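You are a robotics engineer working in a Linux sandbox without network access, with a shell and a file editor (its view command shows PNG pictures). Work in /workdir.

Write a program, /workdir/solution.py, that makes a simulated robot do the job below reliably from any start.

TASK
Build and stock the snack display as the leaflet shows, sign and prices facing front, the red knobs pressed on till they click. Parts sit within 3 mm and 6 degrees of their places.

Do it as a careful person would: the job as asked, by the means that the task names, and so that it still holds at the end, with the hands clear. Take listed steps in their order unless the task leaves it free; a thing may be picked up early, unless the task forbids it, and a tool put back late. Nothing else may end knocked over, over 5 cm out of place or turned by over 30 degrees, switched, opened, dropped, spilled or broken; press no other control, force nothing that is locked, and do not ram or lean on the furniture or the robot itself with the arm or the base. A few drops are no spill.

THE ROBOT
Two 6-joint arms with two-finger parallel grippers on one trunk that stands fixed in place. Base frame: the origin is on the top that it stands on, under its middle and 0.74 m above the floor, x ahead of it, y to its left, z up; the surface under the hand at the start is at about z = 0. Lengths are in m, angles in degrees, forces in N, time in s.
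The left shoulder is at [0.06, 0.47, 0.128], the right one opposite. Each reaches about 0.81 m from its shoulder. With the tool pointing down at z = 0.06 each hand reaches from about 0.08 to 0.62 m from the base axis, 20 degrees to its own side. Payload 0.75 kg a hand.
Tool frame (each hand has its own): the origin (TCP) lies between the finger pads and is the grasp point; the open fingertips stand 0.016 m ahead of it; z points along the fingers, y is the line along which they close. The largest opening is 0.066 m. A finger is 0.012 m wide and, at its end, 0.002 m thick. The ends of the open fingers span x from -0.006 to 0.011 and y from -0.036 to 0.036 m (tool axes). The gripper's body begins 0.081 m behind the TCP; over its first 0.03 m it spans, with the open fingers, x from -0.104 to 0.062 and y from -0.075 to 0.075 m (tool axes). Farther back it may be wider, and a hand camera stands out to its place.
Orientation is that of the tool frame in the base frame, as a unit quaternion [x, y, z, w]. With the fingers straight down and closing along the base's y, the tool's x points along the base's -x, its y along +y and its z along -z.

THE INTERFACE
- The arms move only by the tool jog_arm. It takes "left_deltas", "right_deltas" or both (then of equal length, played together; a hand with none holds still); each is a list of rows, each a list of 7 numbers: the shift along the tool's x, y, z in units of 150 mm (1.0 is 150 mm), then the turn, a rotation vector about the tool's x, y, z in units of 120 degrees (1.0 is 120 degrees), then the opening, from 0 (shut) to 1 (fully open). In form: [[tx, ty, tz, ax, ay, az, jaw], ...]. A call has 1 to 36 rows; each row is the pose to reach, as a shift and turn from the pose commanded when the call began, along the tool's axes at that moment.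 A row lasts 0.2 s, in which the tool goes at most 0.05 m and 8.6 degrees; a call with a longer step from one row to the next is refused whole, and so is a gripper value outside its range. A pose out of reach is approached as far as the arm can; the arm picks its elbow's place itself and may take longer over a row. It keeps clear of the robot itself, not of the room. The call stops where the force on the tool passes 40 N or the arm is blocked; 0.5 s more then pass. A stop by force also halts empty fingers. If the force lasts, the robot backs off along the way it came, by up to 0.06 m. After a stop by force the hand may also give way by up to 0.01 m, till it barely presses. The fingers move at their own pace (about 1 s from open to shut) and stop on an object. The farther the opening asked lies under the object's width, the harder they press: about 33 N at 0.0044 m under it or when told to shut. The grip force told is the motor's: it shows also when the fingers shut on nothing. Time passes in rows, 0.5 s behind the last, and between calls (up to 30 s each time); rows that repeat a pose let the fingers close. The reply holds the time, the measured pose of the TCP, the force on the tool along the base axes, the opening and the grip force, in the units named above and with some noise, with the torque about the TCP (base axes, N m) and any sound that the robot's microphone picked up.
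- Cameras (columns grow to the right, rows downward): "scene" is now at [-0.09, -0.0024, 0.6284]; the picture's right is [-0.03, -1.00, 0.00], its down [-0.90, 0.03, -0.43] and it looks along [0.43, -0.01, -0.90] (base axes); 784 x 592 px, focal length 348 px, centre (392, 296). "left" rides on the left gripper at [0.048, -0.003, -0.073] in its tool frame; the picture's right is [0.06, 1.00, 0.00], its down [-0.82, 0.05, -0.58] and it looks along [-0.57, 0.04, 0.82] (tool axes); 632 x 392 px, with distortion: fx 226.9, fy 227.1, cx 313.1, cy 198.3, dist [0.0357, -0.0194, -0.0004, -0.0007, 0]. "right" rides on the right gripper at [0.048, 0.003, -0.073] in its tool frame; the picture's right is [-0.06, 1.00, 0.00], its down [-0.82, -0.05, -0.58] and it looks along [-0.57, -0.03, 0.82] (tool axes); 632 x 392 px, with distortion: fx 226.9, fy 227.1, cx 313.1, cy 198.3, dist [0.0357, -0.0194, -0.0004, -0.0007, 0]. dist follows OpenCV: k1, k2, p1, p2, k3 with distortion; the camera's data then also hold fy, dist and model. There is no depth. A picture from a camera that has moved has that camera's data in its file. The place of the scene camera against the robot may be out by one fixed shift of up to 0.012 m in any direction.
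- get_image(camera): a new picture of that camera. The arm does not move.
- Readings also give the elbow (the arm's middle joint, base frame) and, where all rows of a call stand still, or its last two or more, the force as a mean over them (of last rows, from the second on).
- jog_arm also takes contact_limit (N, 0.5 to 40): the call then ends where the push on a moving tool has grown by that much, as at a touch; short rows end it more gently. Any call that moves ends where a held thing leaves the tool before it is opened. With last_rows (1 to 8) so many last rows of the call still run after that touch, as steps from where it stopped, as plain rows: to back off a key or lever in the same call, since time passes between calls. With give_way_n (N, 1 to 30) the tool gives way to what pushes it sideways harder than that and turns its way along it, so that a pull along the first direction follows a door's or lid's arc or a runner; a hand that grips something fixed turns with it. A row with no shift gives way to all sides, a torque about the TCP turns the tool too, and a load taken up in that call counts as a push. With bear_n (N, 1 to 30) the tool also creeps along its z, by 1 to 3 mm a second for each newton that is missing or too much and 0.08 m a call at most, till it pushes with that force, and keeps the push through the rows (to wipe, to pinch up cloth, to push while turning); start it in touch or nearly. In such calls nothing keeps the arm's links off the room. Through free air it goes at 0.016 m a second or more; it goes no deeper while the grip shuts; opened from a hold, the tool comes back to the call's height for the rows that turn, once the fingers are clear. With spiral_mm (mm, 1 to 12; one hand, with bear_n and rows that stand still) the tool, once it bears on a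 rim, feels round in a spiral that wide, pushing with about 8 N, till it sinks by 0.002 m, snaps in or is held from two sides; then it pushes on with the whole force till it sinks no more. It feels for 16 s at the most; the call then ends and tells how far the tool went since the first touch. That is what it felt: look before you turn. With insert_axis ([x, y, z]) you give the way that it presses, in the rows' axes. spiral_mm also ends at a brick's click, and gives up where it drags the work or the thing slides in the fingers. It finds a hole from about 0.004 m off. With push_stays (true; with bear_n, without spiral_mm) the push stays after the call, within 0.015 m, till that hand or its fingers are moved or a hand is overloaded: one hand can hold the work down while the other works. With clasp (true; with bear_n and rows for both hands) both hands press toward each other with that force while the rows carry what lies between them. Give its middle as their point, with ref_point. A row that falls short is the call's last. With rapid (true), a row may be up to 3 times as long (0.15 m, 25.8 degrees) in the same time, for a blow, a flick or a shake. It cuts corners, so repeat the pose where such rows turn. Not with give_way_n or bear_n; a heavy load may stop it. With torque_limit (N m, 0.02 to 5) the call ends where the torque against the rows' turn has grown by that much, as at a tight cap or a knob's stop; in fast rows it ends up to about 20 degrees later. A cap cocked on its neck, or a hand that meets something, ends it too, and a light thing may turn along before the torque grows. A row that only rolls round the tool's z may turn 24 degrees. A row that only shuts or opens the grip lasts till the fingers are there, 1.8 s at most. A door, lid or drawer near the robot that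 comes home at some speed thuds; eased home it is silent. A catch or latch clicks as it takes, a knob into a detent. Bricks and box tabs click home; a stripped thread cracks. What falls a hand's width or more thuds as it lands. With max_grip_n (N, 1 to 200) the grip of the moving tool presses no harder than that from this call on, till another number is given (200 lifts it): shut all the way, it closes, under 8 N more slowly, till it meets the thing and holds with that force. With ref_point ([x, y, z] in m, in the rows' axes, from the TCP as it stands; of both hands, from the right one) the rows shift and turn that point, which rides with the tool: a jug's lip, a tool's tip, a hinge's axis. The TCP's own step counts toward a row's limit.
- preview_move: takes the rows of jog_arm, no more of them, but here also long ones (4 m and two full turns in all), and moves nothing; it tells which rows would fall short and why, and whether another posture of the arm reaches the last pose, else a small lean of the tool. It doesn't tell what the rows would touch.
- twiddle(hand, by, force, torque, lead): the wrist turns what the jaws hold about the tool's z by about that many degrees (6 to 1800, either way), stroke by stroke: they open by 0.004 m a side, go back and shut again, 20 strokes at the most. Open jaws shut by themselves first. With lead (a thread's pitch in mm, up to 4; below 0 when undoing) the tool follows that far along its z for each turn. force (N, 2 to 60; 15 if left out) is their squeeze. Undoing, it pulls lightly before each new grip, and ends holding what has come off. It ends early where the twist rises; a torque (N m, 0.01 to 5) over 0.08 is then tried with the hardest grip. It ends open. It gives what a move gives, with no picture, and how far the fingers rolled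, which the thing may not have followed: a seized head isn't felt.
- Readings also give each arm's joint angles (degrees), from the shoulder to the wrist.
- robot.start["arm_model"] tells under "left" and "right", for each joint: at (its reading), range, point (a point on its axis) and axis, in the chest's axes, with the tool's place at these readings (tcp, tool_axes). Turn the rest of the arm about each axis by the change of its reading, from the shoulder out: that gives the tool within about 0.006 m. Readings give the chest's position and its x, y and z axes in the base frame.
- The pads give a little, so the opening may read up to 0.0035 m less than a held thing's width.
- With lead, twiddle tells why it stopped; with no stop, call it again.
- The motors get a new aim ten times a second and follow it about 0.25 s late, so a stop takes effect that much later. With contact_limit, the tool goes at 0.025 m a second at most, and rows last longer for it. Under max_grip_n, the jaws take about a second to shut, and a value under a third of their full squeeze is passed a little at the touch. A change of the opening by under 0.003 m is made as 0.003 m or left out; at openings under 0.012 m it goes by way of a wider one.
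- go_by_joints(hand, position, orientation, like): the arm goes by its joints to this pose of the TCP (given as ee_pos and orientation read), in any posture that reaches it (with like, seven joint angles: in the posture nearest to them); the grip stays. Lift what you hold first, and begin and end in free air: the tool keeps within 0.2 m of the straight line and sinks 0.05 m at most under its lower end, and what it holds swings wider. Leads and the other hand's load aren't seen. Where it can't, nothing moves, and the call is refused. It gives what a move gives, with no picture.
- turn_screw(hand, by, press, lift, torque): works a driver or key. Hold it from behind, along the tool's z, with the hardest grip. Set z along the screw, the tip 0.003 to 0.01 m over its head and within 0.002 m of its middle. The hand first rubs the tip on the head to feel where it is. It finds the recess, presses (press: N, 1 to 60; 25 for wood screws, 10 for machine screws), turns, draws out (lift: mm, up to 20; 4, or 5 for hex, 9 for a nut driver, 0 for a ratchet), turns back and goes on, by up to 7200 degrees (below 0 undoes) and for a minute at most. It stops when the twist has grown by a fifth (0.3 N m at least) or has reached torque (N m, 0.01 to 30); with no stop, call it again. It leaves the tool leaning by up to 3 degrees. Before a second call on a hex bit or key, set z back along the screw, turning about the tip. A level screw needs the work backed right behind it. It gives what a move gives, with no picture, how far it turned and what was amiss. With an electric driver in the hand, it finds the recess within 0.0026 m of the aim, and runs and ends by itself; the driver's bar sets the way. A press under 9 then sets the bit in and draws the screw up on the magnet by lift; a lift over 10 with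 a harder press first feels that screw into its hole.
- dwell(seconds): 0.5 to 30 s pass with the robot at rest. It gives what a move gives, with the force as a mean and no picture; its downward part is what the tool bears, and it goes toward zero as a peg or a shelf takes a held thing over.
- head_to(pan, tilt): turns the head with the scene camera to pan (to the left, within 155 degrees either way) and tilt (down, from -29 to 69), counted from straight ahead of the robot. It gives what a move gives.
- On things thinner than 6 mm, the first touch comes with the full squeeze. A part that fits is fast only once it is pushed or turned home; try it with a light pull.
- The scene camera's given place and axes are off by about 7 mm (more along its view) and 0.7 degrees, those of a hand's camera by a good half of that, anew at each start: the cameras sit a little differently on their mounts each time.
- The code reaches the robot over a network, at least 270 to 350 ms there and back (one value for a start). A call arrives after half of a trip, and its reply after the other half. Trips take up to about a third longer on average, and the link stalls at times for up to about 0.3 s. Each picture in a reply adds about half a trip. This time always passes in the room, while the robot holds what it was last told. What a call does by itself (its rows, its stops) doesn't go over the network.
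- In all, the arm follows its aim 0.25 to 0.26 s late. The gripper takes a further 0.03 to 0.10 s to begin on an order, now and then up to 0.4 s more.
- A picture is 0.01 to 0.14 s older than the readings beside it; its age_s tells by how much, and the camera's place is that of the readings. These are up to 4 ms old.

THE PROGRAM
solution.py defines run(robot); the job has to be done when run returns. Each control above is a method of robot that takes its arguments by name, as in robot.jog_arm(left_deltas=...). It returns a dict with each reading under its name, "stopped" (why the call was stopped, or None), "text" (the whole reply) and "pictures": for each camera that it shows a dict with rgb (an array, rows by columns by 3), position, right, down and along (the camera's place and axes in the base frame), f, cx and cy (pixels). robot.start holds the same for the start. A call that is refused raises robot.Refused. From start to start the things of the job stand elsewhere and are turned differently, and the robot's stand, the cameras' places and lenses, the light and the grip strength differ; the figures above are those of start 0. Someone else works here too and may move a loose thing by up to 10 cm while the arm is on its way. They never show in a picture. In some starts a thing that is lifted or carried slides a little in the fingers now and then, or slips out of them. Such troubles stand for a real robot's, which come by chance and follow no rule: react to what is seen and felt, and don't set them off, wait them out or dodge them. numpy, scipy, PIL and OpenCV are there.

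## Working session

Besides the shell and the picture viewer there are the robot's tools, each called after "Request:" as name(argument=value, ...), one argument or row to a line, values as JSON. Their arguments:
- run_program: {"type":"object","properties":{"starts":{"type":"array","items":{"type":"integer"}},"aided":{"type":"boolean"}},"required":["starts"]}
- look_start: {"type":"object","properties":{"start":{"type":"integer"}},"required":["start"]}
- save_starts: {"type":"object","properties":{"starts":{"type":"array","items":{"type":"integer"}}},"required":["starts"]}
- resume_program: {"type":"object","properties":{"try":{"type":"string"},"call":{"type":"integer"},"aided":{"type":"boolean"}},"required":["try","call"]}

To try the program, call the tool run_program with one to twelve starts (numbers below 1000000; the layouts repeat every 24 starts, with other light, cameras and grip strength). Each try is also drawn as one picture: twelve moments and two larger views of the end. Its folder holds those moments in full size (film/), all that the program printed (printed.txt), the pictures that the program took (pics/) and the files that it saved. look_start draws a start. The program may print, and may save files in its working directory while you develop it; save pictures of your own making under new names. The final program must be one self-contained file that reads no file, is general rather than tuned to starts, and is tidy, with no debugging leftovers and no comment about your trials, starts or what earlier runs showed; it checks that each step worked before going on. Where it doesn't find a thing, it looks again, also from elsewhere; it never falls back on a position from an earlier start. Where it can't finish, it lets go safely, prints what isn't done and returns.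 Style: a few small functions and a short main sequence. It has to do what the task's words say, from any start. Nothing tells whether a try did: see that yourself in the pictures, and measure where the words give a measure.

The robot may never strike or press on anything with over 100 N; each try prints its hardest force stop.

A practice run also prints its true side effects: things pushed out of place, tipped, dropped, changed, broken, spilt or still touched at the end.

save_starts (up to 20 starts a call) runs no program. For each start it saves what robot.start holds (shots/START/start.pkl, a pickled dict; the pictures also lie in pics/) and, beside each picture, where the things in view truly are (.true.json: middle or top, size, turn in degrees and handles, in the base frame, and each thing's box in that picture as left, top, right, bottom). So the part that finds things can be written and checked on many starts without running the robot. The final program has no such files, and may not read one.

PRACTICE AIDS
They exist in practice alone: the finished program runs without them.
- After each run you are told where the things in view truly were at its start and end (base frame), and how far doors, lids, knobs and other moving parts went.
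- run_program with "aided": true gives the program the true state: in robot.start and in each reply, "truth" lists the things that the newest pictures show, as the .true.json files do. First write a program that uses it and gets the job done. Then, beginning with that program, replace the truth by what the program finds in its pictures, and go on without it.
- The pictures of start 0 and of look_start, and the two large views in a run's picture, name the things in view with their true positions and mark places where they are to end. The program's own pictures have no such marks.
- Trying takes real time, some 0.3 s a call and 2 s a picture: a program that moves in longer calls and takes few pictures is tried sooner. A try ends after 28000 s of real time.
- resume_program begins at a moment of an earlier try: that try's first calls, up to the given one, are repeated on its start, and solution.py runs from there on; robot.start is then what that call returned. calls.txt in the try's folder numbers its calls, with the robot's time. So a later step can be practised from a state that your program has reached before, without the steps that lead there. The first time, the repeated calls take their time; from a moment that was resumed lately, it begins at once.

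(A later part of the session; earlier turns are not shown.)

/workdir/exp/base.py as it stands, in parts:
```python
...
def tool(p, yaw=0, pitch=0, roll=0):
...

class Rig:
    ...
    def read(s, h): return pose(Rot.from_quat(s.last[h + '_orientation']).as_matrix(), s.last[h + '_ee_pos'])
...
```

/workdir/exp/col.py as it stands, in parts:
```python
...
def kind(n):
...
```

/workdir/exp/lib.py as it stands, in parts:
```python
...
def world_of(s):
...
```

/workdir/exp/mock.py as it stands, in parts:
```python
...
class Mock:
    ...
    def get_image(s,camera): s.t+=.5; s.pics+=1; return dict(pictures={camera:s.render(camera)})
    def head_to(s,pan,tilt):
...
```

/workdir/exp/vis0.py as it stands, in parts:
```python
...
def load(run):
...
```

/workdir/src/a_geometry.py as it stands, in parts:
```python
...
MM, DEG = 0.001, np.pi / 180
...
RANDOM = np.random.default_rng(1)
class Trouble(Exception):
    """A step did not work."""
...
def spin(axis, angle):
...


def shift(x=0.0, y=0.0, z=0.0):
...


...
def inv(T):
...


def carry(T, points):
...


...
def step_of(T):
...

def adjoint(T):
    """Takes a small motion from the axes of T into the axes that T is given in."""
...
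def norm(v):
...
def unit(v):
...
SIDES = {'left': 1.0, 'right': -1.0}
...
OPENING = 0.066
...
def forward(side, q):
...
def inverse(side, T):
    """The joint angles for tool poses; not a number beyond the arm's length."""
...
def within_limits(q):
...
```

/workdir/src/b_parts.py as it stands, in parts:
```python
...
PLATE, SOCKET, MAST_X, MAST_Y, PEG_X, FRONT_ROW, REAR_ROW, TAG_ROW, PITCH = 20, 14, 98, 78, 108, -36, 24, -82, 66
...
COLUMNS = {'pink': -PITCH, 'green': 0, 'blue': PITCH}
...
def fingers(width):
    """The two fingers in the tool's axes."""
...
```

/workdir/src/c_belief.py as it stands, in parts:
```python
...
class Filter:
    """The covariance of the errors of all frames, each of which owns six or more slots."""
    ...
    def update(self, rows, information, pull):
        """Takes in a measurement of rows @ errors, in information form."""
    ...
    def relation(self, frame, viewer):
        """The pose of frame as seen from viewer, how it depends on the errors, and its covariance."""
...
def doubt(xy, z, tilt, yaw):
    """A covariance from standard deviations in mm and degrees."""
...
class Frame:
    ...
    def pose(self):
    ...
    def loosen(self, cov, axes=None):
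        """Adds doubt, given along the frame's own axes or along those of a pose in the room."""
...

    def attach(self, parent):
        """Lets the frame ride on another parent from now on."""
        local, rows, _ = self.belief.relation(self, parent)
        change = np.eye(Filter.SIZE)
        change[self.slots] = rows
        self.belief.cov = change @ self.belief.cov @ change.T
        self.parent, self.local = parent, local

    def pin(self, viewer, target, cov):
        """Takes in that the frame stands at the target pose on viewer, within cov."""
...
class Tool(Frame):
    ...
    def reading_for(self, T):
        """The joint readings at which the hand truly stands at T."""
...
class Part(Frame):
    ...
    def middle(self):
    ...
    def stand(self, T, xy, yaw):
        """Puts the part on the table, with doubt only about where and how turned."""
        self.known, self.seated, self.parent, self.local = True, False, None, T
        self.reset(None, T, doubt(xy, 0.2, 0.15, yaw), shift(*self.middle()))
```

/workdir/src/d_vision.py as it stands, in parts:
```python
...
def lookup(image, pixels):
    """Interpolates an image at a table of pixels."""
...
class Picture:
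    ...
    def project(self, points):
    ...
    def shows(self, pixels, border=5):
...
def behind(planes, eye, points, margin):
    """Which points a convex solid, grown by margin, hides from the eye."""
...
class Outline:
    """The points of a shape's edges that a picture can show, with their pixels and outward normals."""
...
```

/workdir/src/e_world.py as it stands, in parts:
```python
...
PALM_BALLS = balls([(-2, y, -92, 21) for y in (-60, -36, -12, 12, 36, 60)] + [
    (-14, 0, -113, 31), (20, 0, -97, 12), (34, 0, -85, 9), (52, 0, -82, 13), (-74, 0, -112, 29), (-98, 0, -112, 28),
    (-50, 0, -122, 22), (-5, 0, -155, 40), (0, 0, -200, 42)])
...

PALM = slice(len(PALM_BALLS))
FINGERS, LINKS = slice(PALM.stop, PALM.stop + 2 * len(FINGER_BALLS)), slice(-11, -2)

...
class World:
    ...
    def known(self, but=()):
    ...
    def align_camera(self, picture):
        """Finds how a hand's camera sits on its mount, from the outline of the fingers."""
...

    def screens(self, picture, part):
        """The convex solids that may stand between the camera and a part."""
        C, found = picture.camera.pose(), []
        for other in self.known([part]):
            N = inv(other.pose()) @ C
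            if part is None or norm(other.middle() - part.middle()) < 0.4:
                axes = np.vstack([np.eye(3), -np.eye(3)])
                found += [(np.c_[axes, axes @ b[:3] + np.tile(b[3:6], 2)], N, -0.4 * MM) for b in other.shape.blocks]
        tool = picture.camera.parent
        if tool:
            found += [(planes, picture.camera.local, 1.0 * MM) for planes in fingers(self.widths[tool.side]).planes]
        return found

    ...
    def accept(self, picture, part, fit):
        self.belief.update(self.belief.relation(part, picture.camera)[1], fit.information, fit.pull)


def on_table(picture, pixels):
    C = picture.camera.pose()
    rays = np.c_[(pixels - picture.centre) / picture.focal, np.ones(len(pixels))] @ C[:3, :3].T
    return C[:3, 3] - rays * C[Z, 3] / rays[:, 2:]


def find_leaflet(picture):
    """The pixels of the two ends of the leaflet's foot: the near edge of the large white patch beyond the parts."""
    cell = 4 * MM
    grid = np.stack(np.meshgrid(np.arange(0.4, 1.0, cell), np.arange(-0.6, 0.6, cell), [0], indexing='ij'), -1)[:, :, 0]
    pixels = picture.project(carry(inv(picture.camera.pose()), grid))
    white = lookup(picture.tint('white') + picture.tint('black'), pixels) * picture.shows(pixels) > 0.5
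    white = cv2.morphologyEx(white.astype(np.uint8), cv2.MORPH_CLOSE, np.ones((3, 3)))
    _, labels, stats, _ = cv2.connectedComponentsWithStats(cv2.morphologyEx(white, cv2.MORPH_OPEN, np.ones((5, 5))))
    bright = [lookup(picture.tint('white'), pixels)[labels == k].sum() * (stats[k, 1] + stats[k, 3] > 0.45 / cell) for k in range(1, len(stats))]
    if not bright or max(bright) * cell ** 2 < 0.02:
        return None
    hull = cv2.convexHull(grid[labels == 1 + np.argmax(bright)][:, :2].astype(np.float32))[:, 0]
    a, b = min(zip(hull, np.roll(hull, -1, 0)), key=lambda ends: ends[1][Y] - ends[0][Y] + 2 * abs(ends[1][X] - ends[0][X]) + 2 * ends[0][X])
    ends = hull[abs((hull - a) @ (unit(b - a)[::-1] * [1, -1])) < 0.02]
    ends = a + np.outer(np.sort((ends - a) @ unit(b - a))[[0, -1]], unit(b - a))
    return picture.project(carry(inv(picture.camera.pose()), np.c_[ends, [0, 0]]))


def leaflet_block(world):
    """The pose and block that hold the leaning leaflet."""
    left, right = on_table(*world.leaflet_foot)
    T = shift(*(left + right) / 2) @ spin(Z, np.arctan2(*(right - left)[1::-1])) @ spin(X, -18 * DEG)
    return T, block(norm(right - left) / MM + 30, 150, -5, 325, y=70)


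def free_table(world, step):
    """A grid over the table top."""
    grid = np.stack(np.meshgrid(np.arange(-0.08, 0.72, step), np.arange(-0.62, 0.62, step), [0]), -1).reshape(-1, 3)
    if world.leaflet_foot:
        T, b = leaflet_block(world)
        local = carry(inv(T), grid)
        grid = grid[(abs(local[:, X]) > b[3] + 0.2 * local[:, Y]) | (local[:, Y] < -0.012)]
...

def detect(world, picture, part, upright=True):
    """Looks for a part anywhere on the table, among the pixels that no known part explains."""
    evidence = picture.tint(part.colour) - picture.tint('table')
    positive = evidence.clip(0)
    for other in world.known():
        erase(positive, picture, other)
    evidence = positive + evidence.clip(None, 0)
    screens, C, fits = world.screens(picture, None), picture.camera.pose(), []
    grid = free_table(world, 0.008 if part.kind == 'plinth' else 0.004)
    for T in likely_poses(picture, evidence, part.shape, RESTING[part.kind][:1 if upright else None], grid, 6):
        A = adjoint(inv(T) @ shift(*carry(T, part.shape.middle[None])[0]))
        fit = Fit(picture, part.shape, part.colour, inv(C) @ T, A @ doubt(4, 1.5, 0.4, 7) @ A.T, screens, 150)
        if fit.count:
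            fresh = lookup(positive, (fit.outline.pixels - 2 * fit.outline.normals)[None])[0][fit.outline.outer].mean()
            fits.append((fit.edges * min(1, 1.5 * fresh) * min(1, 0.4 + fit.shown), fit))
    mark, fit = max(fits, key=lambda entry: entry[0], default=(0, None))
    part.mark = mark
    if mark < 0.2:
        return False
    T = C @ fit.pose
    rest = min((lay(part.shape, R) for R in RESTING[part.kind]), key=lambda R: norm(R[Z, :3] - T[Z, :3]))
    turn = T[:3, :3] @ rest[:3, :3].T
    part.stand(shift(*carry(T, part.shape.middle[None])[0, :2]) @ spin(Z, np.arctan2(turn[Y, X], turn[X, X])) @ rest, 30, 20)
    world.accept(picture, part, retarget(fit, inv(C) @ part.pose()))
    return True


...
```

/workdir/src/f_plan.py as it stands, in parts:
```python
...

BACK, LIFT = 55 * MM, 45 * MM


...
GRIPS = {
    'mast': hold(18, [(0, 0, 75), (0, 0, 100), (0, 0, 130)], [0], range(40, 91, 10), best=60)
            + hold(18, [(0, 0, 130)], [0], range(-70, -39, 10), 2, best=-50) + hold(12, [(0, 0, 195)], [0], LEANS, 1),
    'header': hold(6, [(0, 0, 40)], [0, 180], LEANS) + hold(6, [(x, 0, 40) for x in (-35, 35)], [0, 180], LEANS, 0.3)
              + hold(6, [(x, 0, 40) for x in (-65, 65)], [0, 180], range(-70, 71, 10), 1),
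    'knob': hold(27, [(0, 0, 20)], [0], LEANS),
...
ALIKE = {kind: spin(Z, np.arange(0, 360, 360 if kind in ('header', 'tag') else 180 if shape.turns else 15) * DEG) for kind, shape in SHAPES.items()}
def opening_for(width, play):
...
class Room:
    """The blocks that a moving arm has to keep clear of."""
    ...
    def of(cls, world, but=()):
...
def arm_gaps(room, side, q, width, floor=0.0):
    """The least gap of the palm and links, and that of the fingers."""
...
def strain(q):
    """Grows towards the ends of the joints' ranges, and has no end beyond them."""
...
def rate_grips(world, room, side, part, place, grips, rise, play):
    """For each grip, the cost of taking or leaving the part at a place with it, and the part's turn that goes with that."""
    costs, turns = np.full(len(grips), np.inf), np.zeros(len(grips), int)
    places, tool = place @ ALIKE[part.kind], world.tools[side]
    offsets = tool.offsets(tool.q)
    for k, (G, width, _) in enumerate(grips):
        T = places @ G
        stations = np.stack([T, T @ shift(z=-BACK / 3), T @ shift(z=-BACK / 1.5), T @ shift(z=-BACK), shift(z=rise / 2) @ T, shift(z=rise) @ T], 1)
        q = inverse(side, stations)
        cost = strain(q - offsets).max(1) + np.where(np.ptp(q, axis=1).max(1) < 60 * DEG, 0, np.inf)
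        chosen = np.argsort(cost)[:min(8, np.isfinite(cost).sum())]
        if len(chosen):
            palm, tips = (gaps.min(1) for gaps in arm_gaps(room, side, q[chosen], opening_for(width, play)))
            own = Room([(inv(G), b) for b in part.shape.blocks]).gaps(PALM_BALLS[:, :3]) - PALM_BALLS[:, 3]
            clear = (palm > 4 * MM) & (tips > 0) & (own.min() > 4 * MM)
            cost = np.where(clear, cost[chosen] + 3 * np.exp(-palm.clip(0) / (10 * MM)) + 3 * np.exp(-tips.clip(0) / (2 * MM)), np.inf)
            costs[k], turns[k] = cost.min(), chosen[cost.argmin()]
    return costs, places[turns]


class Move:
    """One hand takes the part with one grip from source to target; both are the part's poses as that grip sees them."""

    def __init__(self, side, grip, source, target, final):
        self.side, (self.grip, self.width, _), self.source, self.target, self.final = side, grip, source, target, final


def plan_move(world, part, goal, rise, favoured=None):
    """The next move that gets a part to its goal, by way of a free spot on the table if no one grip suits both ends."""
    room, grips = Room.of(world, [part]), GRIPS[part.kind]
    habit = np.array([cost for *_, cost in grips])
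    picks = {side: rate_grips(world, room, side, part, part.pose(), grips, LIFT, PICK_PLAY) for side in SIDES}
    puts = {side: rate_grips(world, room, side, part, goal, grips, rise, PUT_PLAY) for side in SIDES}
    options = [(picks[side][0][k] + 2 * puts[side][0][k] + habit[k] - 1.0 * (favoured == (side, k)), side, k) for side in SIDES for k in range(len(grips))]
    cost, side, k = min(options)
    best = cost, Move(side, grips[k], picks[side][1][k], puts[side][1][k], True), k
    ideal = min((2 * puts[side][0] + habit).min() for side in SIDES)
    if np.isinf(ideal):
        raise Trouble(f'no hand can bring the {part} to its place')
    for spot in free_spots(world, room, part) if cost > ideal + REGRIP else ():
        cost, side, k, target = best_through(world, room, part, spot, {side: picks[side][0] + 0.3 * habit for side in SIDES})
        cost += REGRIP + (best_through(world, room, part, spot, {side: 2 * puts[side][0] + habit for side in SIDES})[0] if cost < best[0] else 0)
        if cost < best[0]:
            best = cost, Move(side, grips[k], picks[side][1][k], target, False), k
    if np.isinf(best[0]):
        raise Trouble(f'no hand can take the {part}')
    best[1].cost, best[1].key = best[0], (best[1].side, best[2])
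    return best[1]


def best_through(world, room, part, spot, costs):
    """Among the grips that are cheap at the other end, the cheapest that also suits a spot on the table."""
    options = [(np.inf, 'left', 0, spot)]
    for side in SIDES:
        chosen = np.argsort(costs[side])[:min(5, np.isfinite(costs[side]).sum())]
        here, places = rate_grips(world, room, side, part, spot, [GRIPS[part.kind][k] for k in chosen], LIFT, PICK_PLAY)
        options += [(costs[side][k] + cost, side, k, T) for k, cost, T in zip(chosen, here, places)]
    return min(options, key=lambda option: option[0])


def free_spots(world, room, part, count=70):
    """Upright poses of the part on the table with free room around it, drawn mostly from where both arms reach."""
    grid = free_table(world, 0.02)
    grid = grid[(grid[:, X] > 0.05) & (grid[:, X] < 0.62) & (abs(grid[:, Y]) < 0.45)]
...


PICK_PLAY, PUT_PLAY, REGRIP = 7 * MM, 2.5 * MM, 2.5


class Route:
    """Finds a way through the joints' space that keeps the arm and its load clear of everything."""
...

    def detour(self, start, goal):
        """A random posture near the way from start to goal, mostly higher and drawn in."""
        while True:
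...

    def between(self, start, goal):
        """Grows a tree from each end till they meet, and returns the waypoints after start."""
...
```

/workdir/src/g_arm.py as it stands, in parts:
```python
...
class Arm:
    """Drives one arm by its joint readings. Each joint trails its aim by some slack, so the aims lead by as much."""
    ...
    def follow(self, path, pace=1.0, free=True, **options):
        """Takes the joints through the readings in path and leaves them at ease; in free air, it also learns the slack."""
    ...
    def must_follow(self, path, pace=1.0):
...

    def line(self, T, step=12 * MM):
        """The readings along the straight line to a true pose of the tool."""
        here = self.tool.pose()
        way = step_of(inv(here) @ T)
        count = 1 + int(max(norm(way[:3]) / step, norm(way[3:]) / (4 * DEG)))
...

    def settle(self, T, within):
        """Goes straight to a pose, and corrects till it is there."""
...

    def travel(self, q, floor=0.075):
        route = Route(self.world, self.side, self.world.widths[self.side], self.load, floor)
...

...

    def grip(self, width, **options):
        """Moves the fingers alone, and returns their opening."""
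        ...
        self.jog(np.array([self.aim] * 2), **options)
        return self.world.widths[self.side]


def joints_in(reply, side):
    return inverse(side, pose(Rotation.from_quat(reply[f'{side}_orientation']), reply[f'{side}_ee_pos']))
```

View /workdir/v/a.jpg

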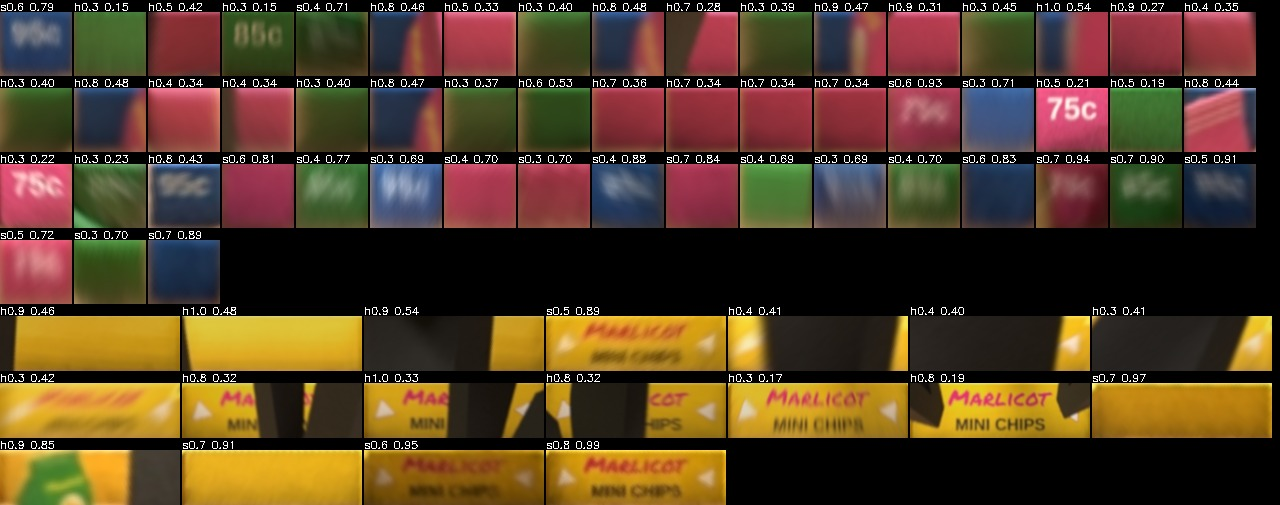

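```bash
cd /workdir; python - <<'E'
p='/workdir/src/e_world.py'; s=open(p).read()
s=s.replace('''        self.belief.update(self.belief.relation(part, picture.camera)[1], fit.information, fit.pull)

''','''        self.belief.update(self.belief.relation(part, picture.camera)[1], fit.information, fit.pull)
        if part.kind in PRINTS and not part.parent:
            part.print_votes += self.print_vote(picture, part)
            if part.print_votes < 0:
                part.print_votes *= -1
                part.turn(spin(Z, np.pi))

    def print_vote(self, picture, part):
        """Above 0 where the face in view agrees with the believed front: print is paler than the bare colour beside it."""
        M, (half_width, y, printed, bare) = inv(picture.camera.pose()) @ part.pose(), PRINTS[part.kind]
        eye = inv(M)[:3, 3]
        front, squareness, chromas = -np.sign(eye[Y]), abs(unit(eye - part.shape.middle)[Y]), []
        for heights in (printed, bare):
            points = np.stack(np.meshgrid(np.linspace(-half_width, half_width, 12), -front * y, np.linspace(*heights, 4)), -1).reshape(-1, 3)
            seen = carry(M, points * MM)
            shown = picture.shows(picture.project(seen))
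            for planes, N, margin in self.screens(picture, part):
                shown &= ~behind(planes, N[:3, 3], carry(N, seen), margin + 2 * MM)
            if shown.mean() < 0.6 or squareness < 0.25:
                return 0.0
            chromas.append(np.ptp(np.log(lookup(picture.rgb, picture.project(seen[shown])[None])[0].mean(0) + 8)))
        part.paleness = 1 - chromas[0] / chromas[1]
        return front * np.clip((1 - chromas[0] / chromas[1] - 0.1) / 0.1, -1, 1) * min(0.5 * squareness / norm(eye), 1.5)

    def track(self, picture, subjects=()):
        """Fits the known parts in view; tells for each whether it is there, or leaves it out where the picture cannot tell."""
        views, verdicts = [], {}
        for part in self.known():
            outline = Outline(picture, part.shape, inv(picture.camera.pose()) @ part.pose(), self.screens(picture, part))
            if len(outline) > 15 and (part in subjects or len(outline) > 0.3 * outline.whole):
                views.append((len(outline) * (2 if part in subjects else 1), part))
        parts = [part for _, part in sorted(views, key=lambda view: -view[0])]
        parts = [part for k, part in enumerate(parts) if k < 8 or part in subjects or not picture.camera.parent]
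        for part in parts + [part for part in parts if part in subjects]:
            if not verdicts.get(part):
                fit = part.fit = self.fit(picture, part)
                if fit.count and fit.edges > 0.42 and fit.paint > 0.25 * (part.kind != 'plinth') and fit.surprise < 40:
                    self.accept(picture, part, fit)
                    verdicts[part] = True
                elif fit.count > 25 and fit.shown > 0.2:
                    verdicts[part] = False
        return verdicts

''')
s=s.replace('''PALM = slice(len(PALM_BALLS))
''','''PRINTS = {'tag': (11, 7, (18, 25), (5, 9)), 'header': (45, 3, (36, 46), (23, 28))}
PALM = slice(len(PALM_BALLS))
''')
s=s.replace('''def detect(world, picture, part, upright=True):''','''def detect(world, picture, part, upright=True, least=0.45):''')
s=s.replace('''    if mark < 0.2:
        return False''','''    if mark < least:
        return False''')
s=s.replace("    for other in world.known():\n        erase","    for other in world.known([part]):\n        erase")
s=s.replace("world.screens(picture, None), picture","world.screens(picture, part, np.inf), picture")
s=s.replace('''    def screens(self, picture, part):''','''    def screens(self, picture, part, reach=0.4):''')
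s=s.replace("if part is None or norm(other.middle() - part.middle()) < 0.4:","if norm(other.middle() - part.middle()) < reach:")
open(p,'w').write(s)
p='/workdir/src/c_belief.py'; s=open(p).read()
s=s.replace('''    def attach(self, parent):''','''    def turn(self, T):
        """Names the frame's axes anew, as the part's symmetry allows."""
        change = np.eye(Filter.SIZE)
        change[self.slots, self.slots] = adjoint(inv(T))
        self.local, self.belief.cov = self.local @ T, change @ self.belief.cov @ change.T

    def attach(self, parent):''')
s=s.replace("self.known, self.seated, self.parent, self.local = True, False, None, T","self.known, self.seated, self.print_votes, self.parent, self.local = True, False, 0.0, None, T")
open(p,'w').write(s)

p='/workdir/src/f_plan.py'; s=open(p).read()
s=s.replace("    places, tool = place @ ALIKE[part.kind], world.tools[side]","    places, tool = place @ ALIKE[part.kind], world.tools[side]")
s=s.replace("    return costs, places[turns]\n","    return costs, ALIKE[part.kind][turns]\n")
a=s.index('class Move:'); b=s.index('def free_spots')
s=s[:a]+'''class Move:
    """One hand takes the part with one grip, and leaves it at its seat or at a spot; the turns tell from which sides."""

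    def __init__(self, cost, side, grip, pick_turn, put_turn, spot=None):
        self.cost, self.side, (self.grip, self.width, _), self.spot = cost, side, grip, spot
        self.pick_turn, self.put_turn = pick_turn, put_turn


def plan_move(world, part, goal, rise):
    """The next move that gets a part to its goal, by way of a free spot on the table if no one grip suits both ends."""
    room, grips = Room.of(world, [part]), GRIPS[part.kind]
    habit = np.array([cost for *_, cost in grips])
    picks = {side: rate_grips(world, room, side, part, part.pose(), grips, LIFT, PICK_PLAY) for side in SIDES}
    puts = {side: rate_grips(world, room, side, part, goal, grips, rise, PUT_PLAY) for side in SIDES}
    takes, leaves = {side: picks[side][0] + 0.3 * habit for side in SIDES}, {side: 2 * puts[side][0] + 0.7 * habit for side in SIDES}
    cost, side, k = min((takes[side][k] + leaves[side][k], side, k) for side in SIDES for k in range(len(grips)))
    best = Move(cost, side, grips[k], picks[side][1][k], puts[side][1][k])
    least = [min(costs[side].min() for side in SIDES) for costs in (takes, leaves)]
    if np.isinf(least[1]):
        raise Trouble(f'no hand can bring the {part} to its place')
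    for spot in free_spots(world, room, part):
        if best.cost <= sum(least) + REGRIP + 0.5:
            break
        cost, side, k, turn = best_through(world, room, part, spot, takes)
        if cost + REGRIP + least[1] < best.cost:
            cost += REGRIP + best_through(world, room, part, spot, leaves)[0]
            best = min(best, Move(cost, side, grips[k], picks[side][1][k], turn, spot), key=lambda move: move.cost)
    if np.isinf(best.cost):
        raise Trouble(f'no hand can take the {part}')
    return best


def best_through(world, room, part, spot, costs):
    """Among the grips that are cheap at the other end, the cheapest that also suits a spot on the table."""
    options = [(np.inf, 'left', 0, spot)]
    for side in SIDES:
        chosen = np.argsort(costs[side])[:min(6, np.isfinite(costs[side]).sum())]
        here, turns = rate_grips(world, room, side, part, spot, [GRIPS[part.kind][k] for k in chosen], LIFT, PICK_PLAY)
        options += [(costs[side][k] + cost, side, k, T) for k, cost, T in zip(chosen, here, turns)]
    return min(options, key=lambda option: option[0])


'''+s[b:]
s=s.replace('''    def detour(self, start, goal):''','''    def way_out(self, q, direction):
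        """The straight way from a posture, along a direction, till the hand is well clear."""
        path = inverse(self.side, shift(*np.outer(np.arange(0, 0.14, 0.01), direction).T) @ forward(self.side, q))
        path = path[:np.argmin(np.r_[True, within_limits(path[1:]) & (abs(np.diff(path, axis=0)).max(1) < 12 * DEG), False])]
        gaps = self.gaps(path).clip(None, 0.8 * self.MARGIN)
        gaps = gaps[:np.argmax(np.r_[gaps < min(gaps[0], 4 * MM) - 2 * MM, True])]
        return list(path[:1 + np.argmax(gaps > gaps.max() - 2 * MM)])

    def detour(self, start, goal):''')
open(p,'w').write(s)

p='/workdir/src/g_arm.py'; s=open(p).read()
a=s.index('    def travel('); b=s.index('    def grip(')
s=s[:a]+'''    def travel(self, T, floor=0.075):
        """Backs out of where it is, and goes round everything till it stands clear on the way in to a pose."""
        route, goal = Route(self.world, self.side, self.world.widths[self.side], self.load, floor), self.tool.reading_for(T)
        if not np.isfinite(goal).all():
            raise Trouble(f'the {self.side} arm cannot reach that far')
        offsets = [self.tool.offsets(q) for q in (self.tool.q, goal)]
        out, back = (route.way_out(q + offset, np.eye(3)[Z] if self.load else -forward(self.side, q + offset)[:3, Z])
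                     for q, offset in zip((self.tool.q, goal), offsets))
        self.must_follow([q - self.tool.offsets(q) for q in out[1:] + route.between(out[-1], back[-1])])

    def park(self, floor=0.075):
        T = shift(0.25, 0.45 * SIDES[self.side], 0.28) @ spin(Y, np.pi)
        if abs(inverse(self.side, T) - self.tool.q).max() > 10 * DEG:
            self.travel(T, floor)

    def rise(self):
        """Lifts the hand over the tallest part, before anything is known of the table."""
        q = self.tool.q.copy()
        while forward(self.side, q)[Z, 3] < 0.28:
            q[1] -= DEG
        self.must_follow([q])

'''+s[b:]
open(p,'w').write(s)
E
cat > src/h_job.py <<'E'


# ---------------------------------------------------------------- the job

class Seat:
    """Where a part goes in. Its mouth lies amid one or two points (mm) of the parts that bear it; it sinks by depth from there."""

    def __init__(self, name, kind, bearers, depth, colour=None):
        self.name, self.kind, self.bearers, self.depth, self.colour = name, kind, bearers, depth * MM, colour
        self.part = None

    def mouth(self, world):
        points = np.array([carry(seat.part.pose(), np.array([point]) * MM)[0] for seat, point in self.bearers])
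        T = world.plinth.pose()
        along = T[:3, :3].T @ (points[-1] - points[0])
        T[:3, 3] = points.mean(0)
        return T @ spin(Z, np.arctan2(along[Y], along[X] + 1e-9))

    def home(self, world):
        return self.mouth(world) @ shift(z=-self.depth)


def leaflet_steps(world):
    """The seats, in the order of the leaflet."""
    plinth, hands = Seat('plinth', 'plinth', [], 0), {'left': -1, 'right': 1}
    plinth.part = world.plinth
    masts = [Seat(f'{name} mast', 'mast', [(plinth, (s * MAST_X, MAST_Y, PLATE))], SOCKET) for name, s in hands.items()]
    header = Seat('header', 'header', [(mast, (0, 0, 208)) for mast in masts], 65)
    knobs = [Seat(f'{name} knob', 'knob', [(mast, (0, 0, 208))], 10) for name, mast in zip(hands, masts)]
    risers = [Seat(f'{name} riser', 'riser', [(plinth, (s * PEG_X, REAR_ROW, 36))], 16) for name, s in hands.items()]
    shelves = {'lower': Seat('lower shelf', 'shelf', [(plinth, (s * PEG_X, FRONT_ROW, 36)) for s in (-1, 1)], 16),
               'upper': Seat('upper shelf', 'shelf', [(riser, (0, 0, 54)) for riser in risers], 14)}
    bags = [Seat(f'{row} {colour} bag', 'bag', [(shelves[row], (COLUMNS[colour] + s * 26, 0, 24)) for s in (-1, 1)], 16, colour)
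            for row in ('upper', 'lower') for colour in ('green', 'pink', 'blue')]
    tags = [Seat(f'{colour} tag', 'tag', [(plinth, (x, TAG_ROW, PLATE))], 12, colour) for colour, x in COLUMNS.items()]
    return masts + [header] + knobs + risers + list(shelves.values()) + bags + tags


NUDGES = [(0, 0), (0, 0)] + [(r * np.cos(a), r * np.sin(a)) for r in (0.7 * MM, 1.4 * MM) for a in np.arange(6) * 60 * DEG + r / MM]


class Job:
    def __init__(self, robot):
        self.robot, start = robot, robot.start
        self.world = World({side: joints_in(start, side) for side in SIDES}, start['pictures'])
        self.arms = {side: Arm(robot, self.world, side) for side in SIDES}
        for side in SIDES:
            self.world.align_camera(self.world.picture(side, start['pictures'][side]))

    def snap(self, camera):
        return self.world.picture(camera, self.robot.get_image(camera=camera)['pictures'][camera])

    def look(self, arm, *subjects):
        """Takes a picture from a hand, and makes sure that the subjects are where they are thought to be."""
        for part in subjects:
            part.loosen(doubt(0.3, 0.15, 0.15, 0.2) if part.parent else doubt(0.3, 0, 0, 0.2), shift(*part.middle()))
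        picture = self.snap(arm.side)
        verdicts = self.world.track(picture, subjects)
        for part in subjects:
            if verdicts.get(part) is False and not part.seated:
                raise Trouble(f'the {part} is not where it was')
        return verdicts

    def survey(self, floor=0.075):
        """Clears the view, and finds every part that is not in place."""
        for arm in self.arms.values():
            arm.park(floor)
        world = self.world
        picture = self.snap('scene')
        if not world.leaflet_foot and (foot := find_leaflet(picture)) is not None:
            world.leaflet_foot = picture, foot
        verdicts = world.track(picture, world.known())
        for part in world.parts:
            if not part.seated and not verdicts.get(part):
                detect(world, picture, part)

    def begin(self):
        for arm in self.arms.values():
            arm.rise()
        self.robot.head_to(pan=0, tilt=58)
        self.survey(0.22)
        if not self.world.plinth.known:
            raise Trouble('the plinth is not to be seen')
        for side in SIDES:
            self.study(self.use(side), self.world.plinth, 3)

    def use(self, side):
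        """Gets the other arm out of the way of this one."""
        self.arms['left' if side == 'right' else 'right'].park()
        return self.arms[side]

    def study(self, arm, part, count):
        """Looks at a part from a few sides, which also tells how the arm's readings are off."""
        for T in viewpoints(self.world, arm.side, part.middle(), count):
            arm.travel(T)
            self.look(arm, part)

    def choose(self, seat):
        """The part for a seat, and its next move."""
        world, moves, trouble = self.world, [], Trouble(f'no {seat.kind} is to be seen')
        for part in world.known():
            if part.kind == seat.kind and seat.colour in (None, part.colour) and not part.seated:
                try:
                    moves.append((part, plan_move(world, part, seat.home(world), seat.depth + 15 * MM)))
                except Trouble as error:
                    trouble = error
        if not moves:
            raise trouble
        return min(moves, key=lambda entry: entry[1].cost)

    def pick(self, arm, part, move):
        def grasp():
            return part.pose() @ move.pick_turn @ move.grip

        facing = part.pose()[:3, Y]
        arm.grip(opening_for(move.width, PICK_PLAY))
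        arm.travel(grasp() @ shift(z=-BACK))
        self.look(arm, part)
        if norm(arm.tool.pose()[:3, 3] - (grasp() @ shift(z=-BACK))[:3, 3]) > 25 * MM and facing @ part.pose()[:3, Y] > 0:
            arm.settle(grasp() @ shift(z=-BACK), 3 * MM)
            self.look(arm, part)
        if facing @ part.pose()[:3, Y] < 0:
            return False
        arm.must_follow(arm.line(grasp() @ shift(z=-BACK)) + arm.line(grasp(), start=grasp() @ shift(z=-BACK)))
        arm.settle(grasp(), 0.8 * MM)
        width = arm.grip(0)
        if not move.width - 4.5 * MM < width < move.width + 3 * MM or width < 0.5 * MM:
            raise Trouble(f'the fingers shut on {width / MM:.0f} mm, which is not the {part}')
        part.turn(move.pick_turn)
        arm.hold(part, move.grip)
        arm.must_follow(arm.line(shift(z=LIFT) @ arm.tool.pose()))
        self.look(arm, part)
        return True

    def set_down(self, arm, part, move):
        """Leaves the part at a spot on the table."""
        def over(height):
            return shift(z=height) @ move.spot @ move.put_turn @ inv(part.local)

        arm.travel(over(LIFT))
        self.look(arm, part)
        arm.settle(over(4 * MM), 1 * MM)
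        arm.follow(arm.line(over(-1 * MM), 2 * MM), free=False, contact_limit=8)
        T = part.pose()
        arm.release(move.width, PICK_PLAY)
        part.turn(inv(move.put_turn))
        part.attach(None)
        part.loosen(doubt(1.5, 1.5, 3, 2))
        T = part.pose()
        part.pin(None, shift(*T[:2, 3]) @ spin(Z, np.arctan2(T[Y, X], T[X, X])), doubt(50, 0.2, 0.15, 50))
        arm.back_off()
        self.look(arm, part)

    def insert(self, arm, part, seat, move):
        """Lines the part up over its seat and lets it in; where it stands on the rim, tries a little to the side."""
        world, subjects = self.world, [part] + list({bearer.part for bearer, _ in seat.bearers} | {self.world.plinth})

        def over(height, nudge=(0, 0)):
            return seat.mouth(world) @ shift(*nudge, height) @ move.put_turn @ inv(part.local)

        def height():
            return (inv(seat.mouth(world)) @ part.pose())[Z, 3]

        arm.travel(over(15 * MM))
        self.look(arm, *subjects)
        for nudge in NUDGES:
            for _ in range(3):
                arm.settle(over(4 * MM, nudge), 0.3 * MM)
                self.look(arm, *subjects)
                if norm(step_of(inv(arm.tool.pose()) @ over(height(), nudge))[:3]) < 0.6 * MM:
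                    break
            arm.follow(arm.line(over(-3 * MM, nudge), 2.5 * MM), free=False)
            self.probed(arm, part, seat, height())
            if height() < -1.8 * MM:
                arm.follow(arm.line(over(-seat.depth - 1 * MM, nudge), 3 * MM), free=False, contact_limit=10)
                self.probed(arm, part, seat, height())
                if height() < -seat.depth + 2.5 * MM or seat.kind == 'knob':
                    return
            arm.follow(arm.line(shift(z=4 * MM - height()) @ arm.tool.pose(), 5 * MM), free=False)
        raise Trouble(f'the {part} does not go in')

    def probed(self, arm, part, seat, height):
        pass

    def leave(self, arm, part, seat, move):
        """Lets go of a part in its seat, and checks that it sits there."""
        world = self.world
        arm.release(move.width, PUT_PLAY)
        part.turn(inv(move.put_turn))
        part.attach(world.plinth)
        part.loosen(doubt(0.7, 1.5, 1.5, 1))
        arm.back_off()
        self.look(arm, part, world.plinth)
        off = step_of(inv(seat.home(world)) @ part.pose())
        if norm(off[:3]) > 2.5 * MM or norm(off[3:5 + bool(part.shape.turns)]) > 4 * DEG:
            raise Trouble(f'the {part} sits {norm(off[:3]) / MM:.1f} mm and {norm(off[3:]) / DEG:.1f} degrees off')
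        part.pin(world.plinth, inv(world.plinth.pose()) @ seat.home(world), doubt(0.4, 0.4, 0.3, 0.5))
        part.seated, seat.part = True, part

    def install(self, seat):
        for _ in range(6):
            part, move = self.choose(seat)
            arm = self.use(move.side)
            if not self.pick(arm, part, move):
                continue
            if move.spot is not None:
                self.set_down(arm, part, move)
                continue
            self.insert(arm, part, seat, move)
            return self.leave(arm, part, seat, move)
        raise Trouble(f'the {seat.kind} does not get nearer to its place')


def run(robot):
    job = Job(robot)
    job.begin()
    for seat in leaflet_steps(job.world):
        job.install(seat)
    job.survey()
E
python - <<'E'
p='/workdir/src/g_arm.py'; s=open(p).read()
s=s.replace('''    def line(self, T, step=12 * MM):
        """The readings along the straight line to a true pose of the tool."""
        here = self.tool.pose()
''','''    def line(self, T, step=12 * MM, start=None):
        """The readings along the straight line to a true pose of the tool."""
        here = self.tool.pose() if start is None else start
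''')
s=s.replace('''        return self.world.widths[self.side]

''','''        return self.world.widths[self.side]

    def hold(self, part, grip):
        """Lets a part ride on the hand; the pads have centred and squared it."""
        part.attach(self.tool)
        part.loosen(np.diag(np.square([0.5 * MM, 4 * MM, 0.5 * MM, 3 * DEG, 1 * DEG, 4 * DEG])), self.tool.pose())
        A = adjoint(grip)
        part.pin(self.tool, inv(grip), A @ np.diag(np.square([9 * MM, 0.5 * MM, 9 * MM, 0.7 * DEG, 9 * DEG, 0.7 * DEG])) @ A.T)
        self.load = part

    def release(self, width, play):
        self.load = None
        self.grip(opening_for(width, play))

    def back_off(self):
        self.must_follow(self.line(self.tool.pose() @ shift(z=-BACK)))

''',1)
open(p,'w').write(s)
p='/workdir/src/f_plan.py'; s=open(p).read()
s=s.replace('''PICK_PLAY, PUT_PLAY, REGRIP = 7 * MM, 2.5 * MM, 2.5


''','''def viewpoints(world, side, target, count, toward=None):
    """Easy, free poses of the hand, well apart, from which its camera sees a point ahead of the fingers."""
    turns = spin(Z, RANDOM.uniform(0, 2 * np.pi, 600)) @ spin(Y, np.pi + RANDOM.uniform(-50, 40, 600) * DEG)
    T = shift(*target) @ turns @ shift(x=-0.005, z=-RANDOM.uniform(0.12, 0.25, 600))
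    q = inverse(side, T)
    T, q = T[strain(q) < 0.7], q[strain(q) < 0.7]
    clear = np.minimum(*arm_gaps(Room.of(world), side, q, OPENING, 0.075)) > 45 * MM if len(q) else []
    T, q, chosen = T[clear], q[clear], []
    costs = strain(q) + 0.2 * norm(q - world.tools[side].q) + 3 * norm(T[:, :3, 3] - target) + 2 * (1 + T[:, Z, Z])
    for _ in range(min(count, len(q))):
        chosen.append(costs.argmin())
        costs = costs + 3 * np.exp(-norm(q - q[chosen[-1]]) / (45 * DEG))
    return T[chosen]


''')
s=s.replace("BACK, LIFT = 55 * MM, 45 * MM\n","BACK, LIFT, PICK_PLAY, PUT_PLAY, REGRIP = 55 * MM, 45 * MM, 7 * MM, 2.5 * MM, 2.5\n")
open(p,'w').write(s)
E
cat > exp/plan.py <<'E'
"""planning only: python exp/plan.py layouts..."""
exec(open('/workdir/exp/lib.py').read())
L=pickle.load(open('/workdir/exp/layouts.pkl','rb'))
def name(m): 
    G=m.grip; p=(G@shift(x=2*MM))[:3,3]/MM; return '%s%d@%d,%d/%d'%(m.side[0].upper(),m.width/MM+.5,round(p[0]),round(p[2]),np.arctan2(G[2,0],-G[2,2])/DEG+.5*np.sign(G[2,0]))
for s in map(int,sys.argv[1:]):
    w,st=world_of(s); t0=time.time()
    for a,T in zip(w.parts,L[s]['poses']): a.stand(T,1,1)
    p=w.picture('scene',st['pictures']['scene']); w.leaflet_foot=(p,p.project(carry(inv(p.camera.pose()),L[s]['leaf'])))
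    j=Job.__new__(Job); j.world=w; o=[]; n=0
    for seat in leaflet_steps(w):
        e=''
        for _ in range(3):
            try: a,m=j.choose(seat)
            except Trouble as t:
                e+=' !!'+str(t); a=[a for a in w.parts if a.kind==seat.kind and seat.colour in (None,a.colour) and not a.seated][0]; break
            e+=' '+name(m)+'(%.0f)'%m.cost
            if m.spot is None: break
            a.stand(m.spot,1,1); n+=1
        a.local=seat.home(w); a.seated=True; seat.part=a; o.append(seat.kind[:3]+e)
    print(s,'yaw %.0f'%(np.arctan2(w.plinth.pose()[1,0],w.plinth.pose()[0,0])/DEG),'%.0fs'%(time.time()-t0),'regrips',n,'; '.join(o),flush=True)
E
export OMP_NUM_THREADS=1 OPENBLAS_NUM_THREADS=1; (python exp/plan.py 0 2 > /tmp/p1 & python exp/plan.py 4 7 > /tmp/p2; wait; cat /tmp/p1 /tmp/p2)
```

```text
0 yaw -87 11s regrips 2 mas R18@0,130/50(0); mas R18@0,130/50(0); hea L6@-35,40/40(4); kno L27@0,20/30(1); kno L27@0,20/30(5) R27@0,20/20(1); ris L28@0,30/30(1); ris R28@0,30/30(1); she L13@33,29/10(2); she !!no hand can take the shelf; bag R52@0,68/-20(1); bag R3@0,88/-20(3); bag R3@0,88/10(4); bag R52@0,68/10(1); bag R3@0,88/10(3); bag R3@0,88/10(4); tag R36@0,31/10(5); tag R36@0,31/20(4); tag R14@0,31/-20(6) R36@0,31/20(3)
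2 yaw -4 19s regrips 4 mas R18@0,130/50(0); mas R18@0,130/50(0); hea L6@35,40/-20(2); kno L27@0,20/30(1); kno L27@0,20/30(2); ris L28@0,30/-30(6) R28@0,30/40(4); ris L28@0,30/-40(6) R28@0,30/30(2); she !!no hand can take the shelf; she !!no hand can take the shelf; bag R52@0,50/-30(1); bag R3@0,88/10(4); bag R52@0,68/30(6) R3@0,88/-20(3); bag R52@0,50/-20(1); bag R3@0,88/-20(4); bag R52@0,50/-30(6) R3@0,88/-10(3); tag R36@0,31/20(3); tag R36@0,31/30(2); tag R36@0,31/30(2)
4 yaw 91 11s regrips 1 mas R18@0,130/40(0); mas R18@0,130/50(0); hea L6@0,40/-10(1); kno L27@0,20/30(2); kno L27@0,20/30(2); ris L28@0,30/-50(4); ris L28@0,30/-20(6); she L40@0,20/30(2); she L13@-33,29/20(3); bag R52@0,68/10(3); bag R3@0,88/10(5); bag R3@0,88/-20(5); bag R3@0,88/-20(3); bag !!no hand can take the pink bag; bag R26@0,38/-50(7) R3@0,88/-30(3); tag !!no hand can bring the pink tag to its place; tag !!no hand can bring the green tag to its place; tag !!no hand can take the blue tag
7 yaw -178 19s regrips 8 mas L18@0,130/60(0); mas R18@0,130/50(0); hea L6@35,40/40(3); kno L27@0,20/-50(3); kno L27@0,20/30(1); ris L28@0,30/30(1); ris L28@0,30/30(1); she L13@33,29/10(1); she L13@33,29/30(2); bag R52@0,50/0(4) L52@0,68/-20(1); bag L3@0,88/-20(4); bag R52@0,50/-30(8) L3@0,88/10(5); bag R52@0,50/10(4) L52@0,68/-30(1); bag R52@0,50/20(5) L3@0,88/-30(3); bag L52@0,50/0(5) L3@0,88/0(2); tag R14@0,31/-40(7) L36@0,31/20(2); tag L14@0,31/-30(7) L36@0,31/40(3); tag R14@0,31/10(5) L36@0,31/30(2)
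```

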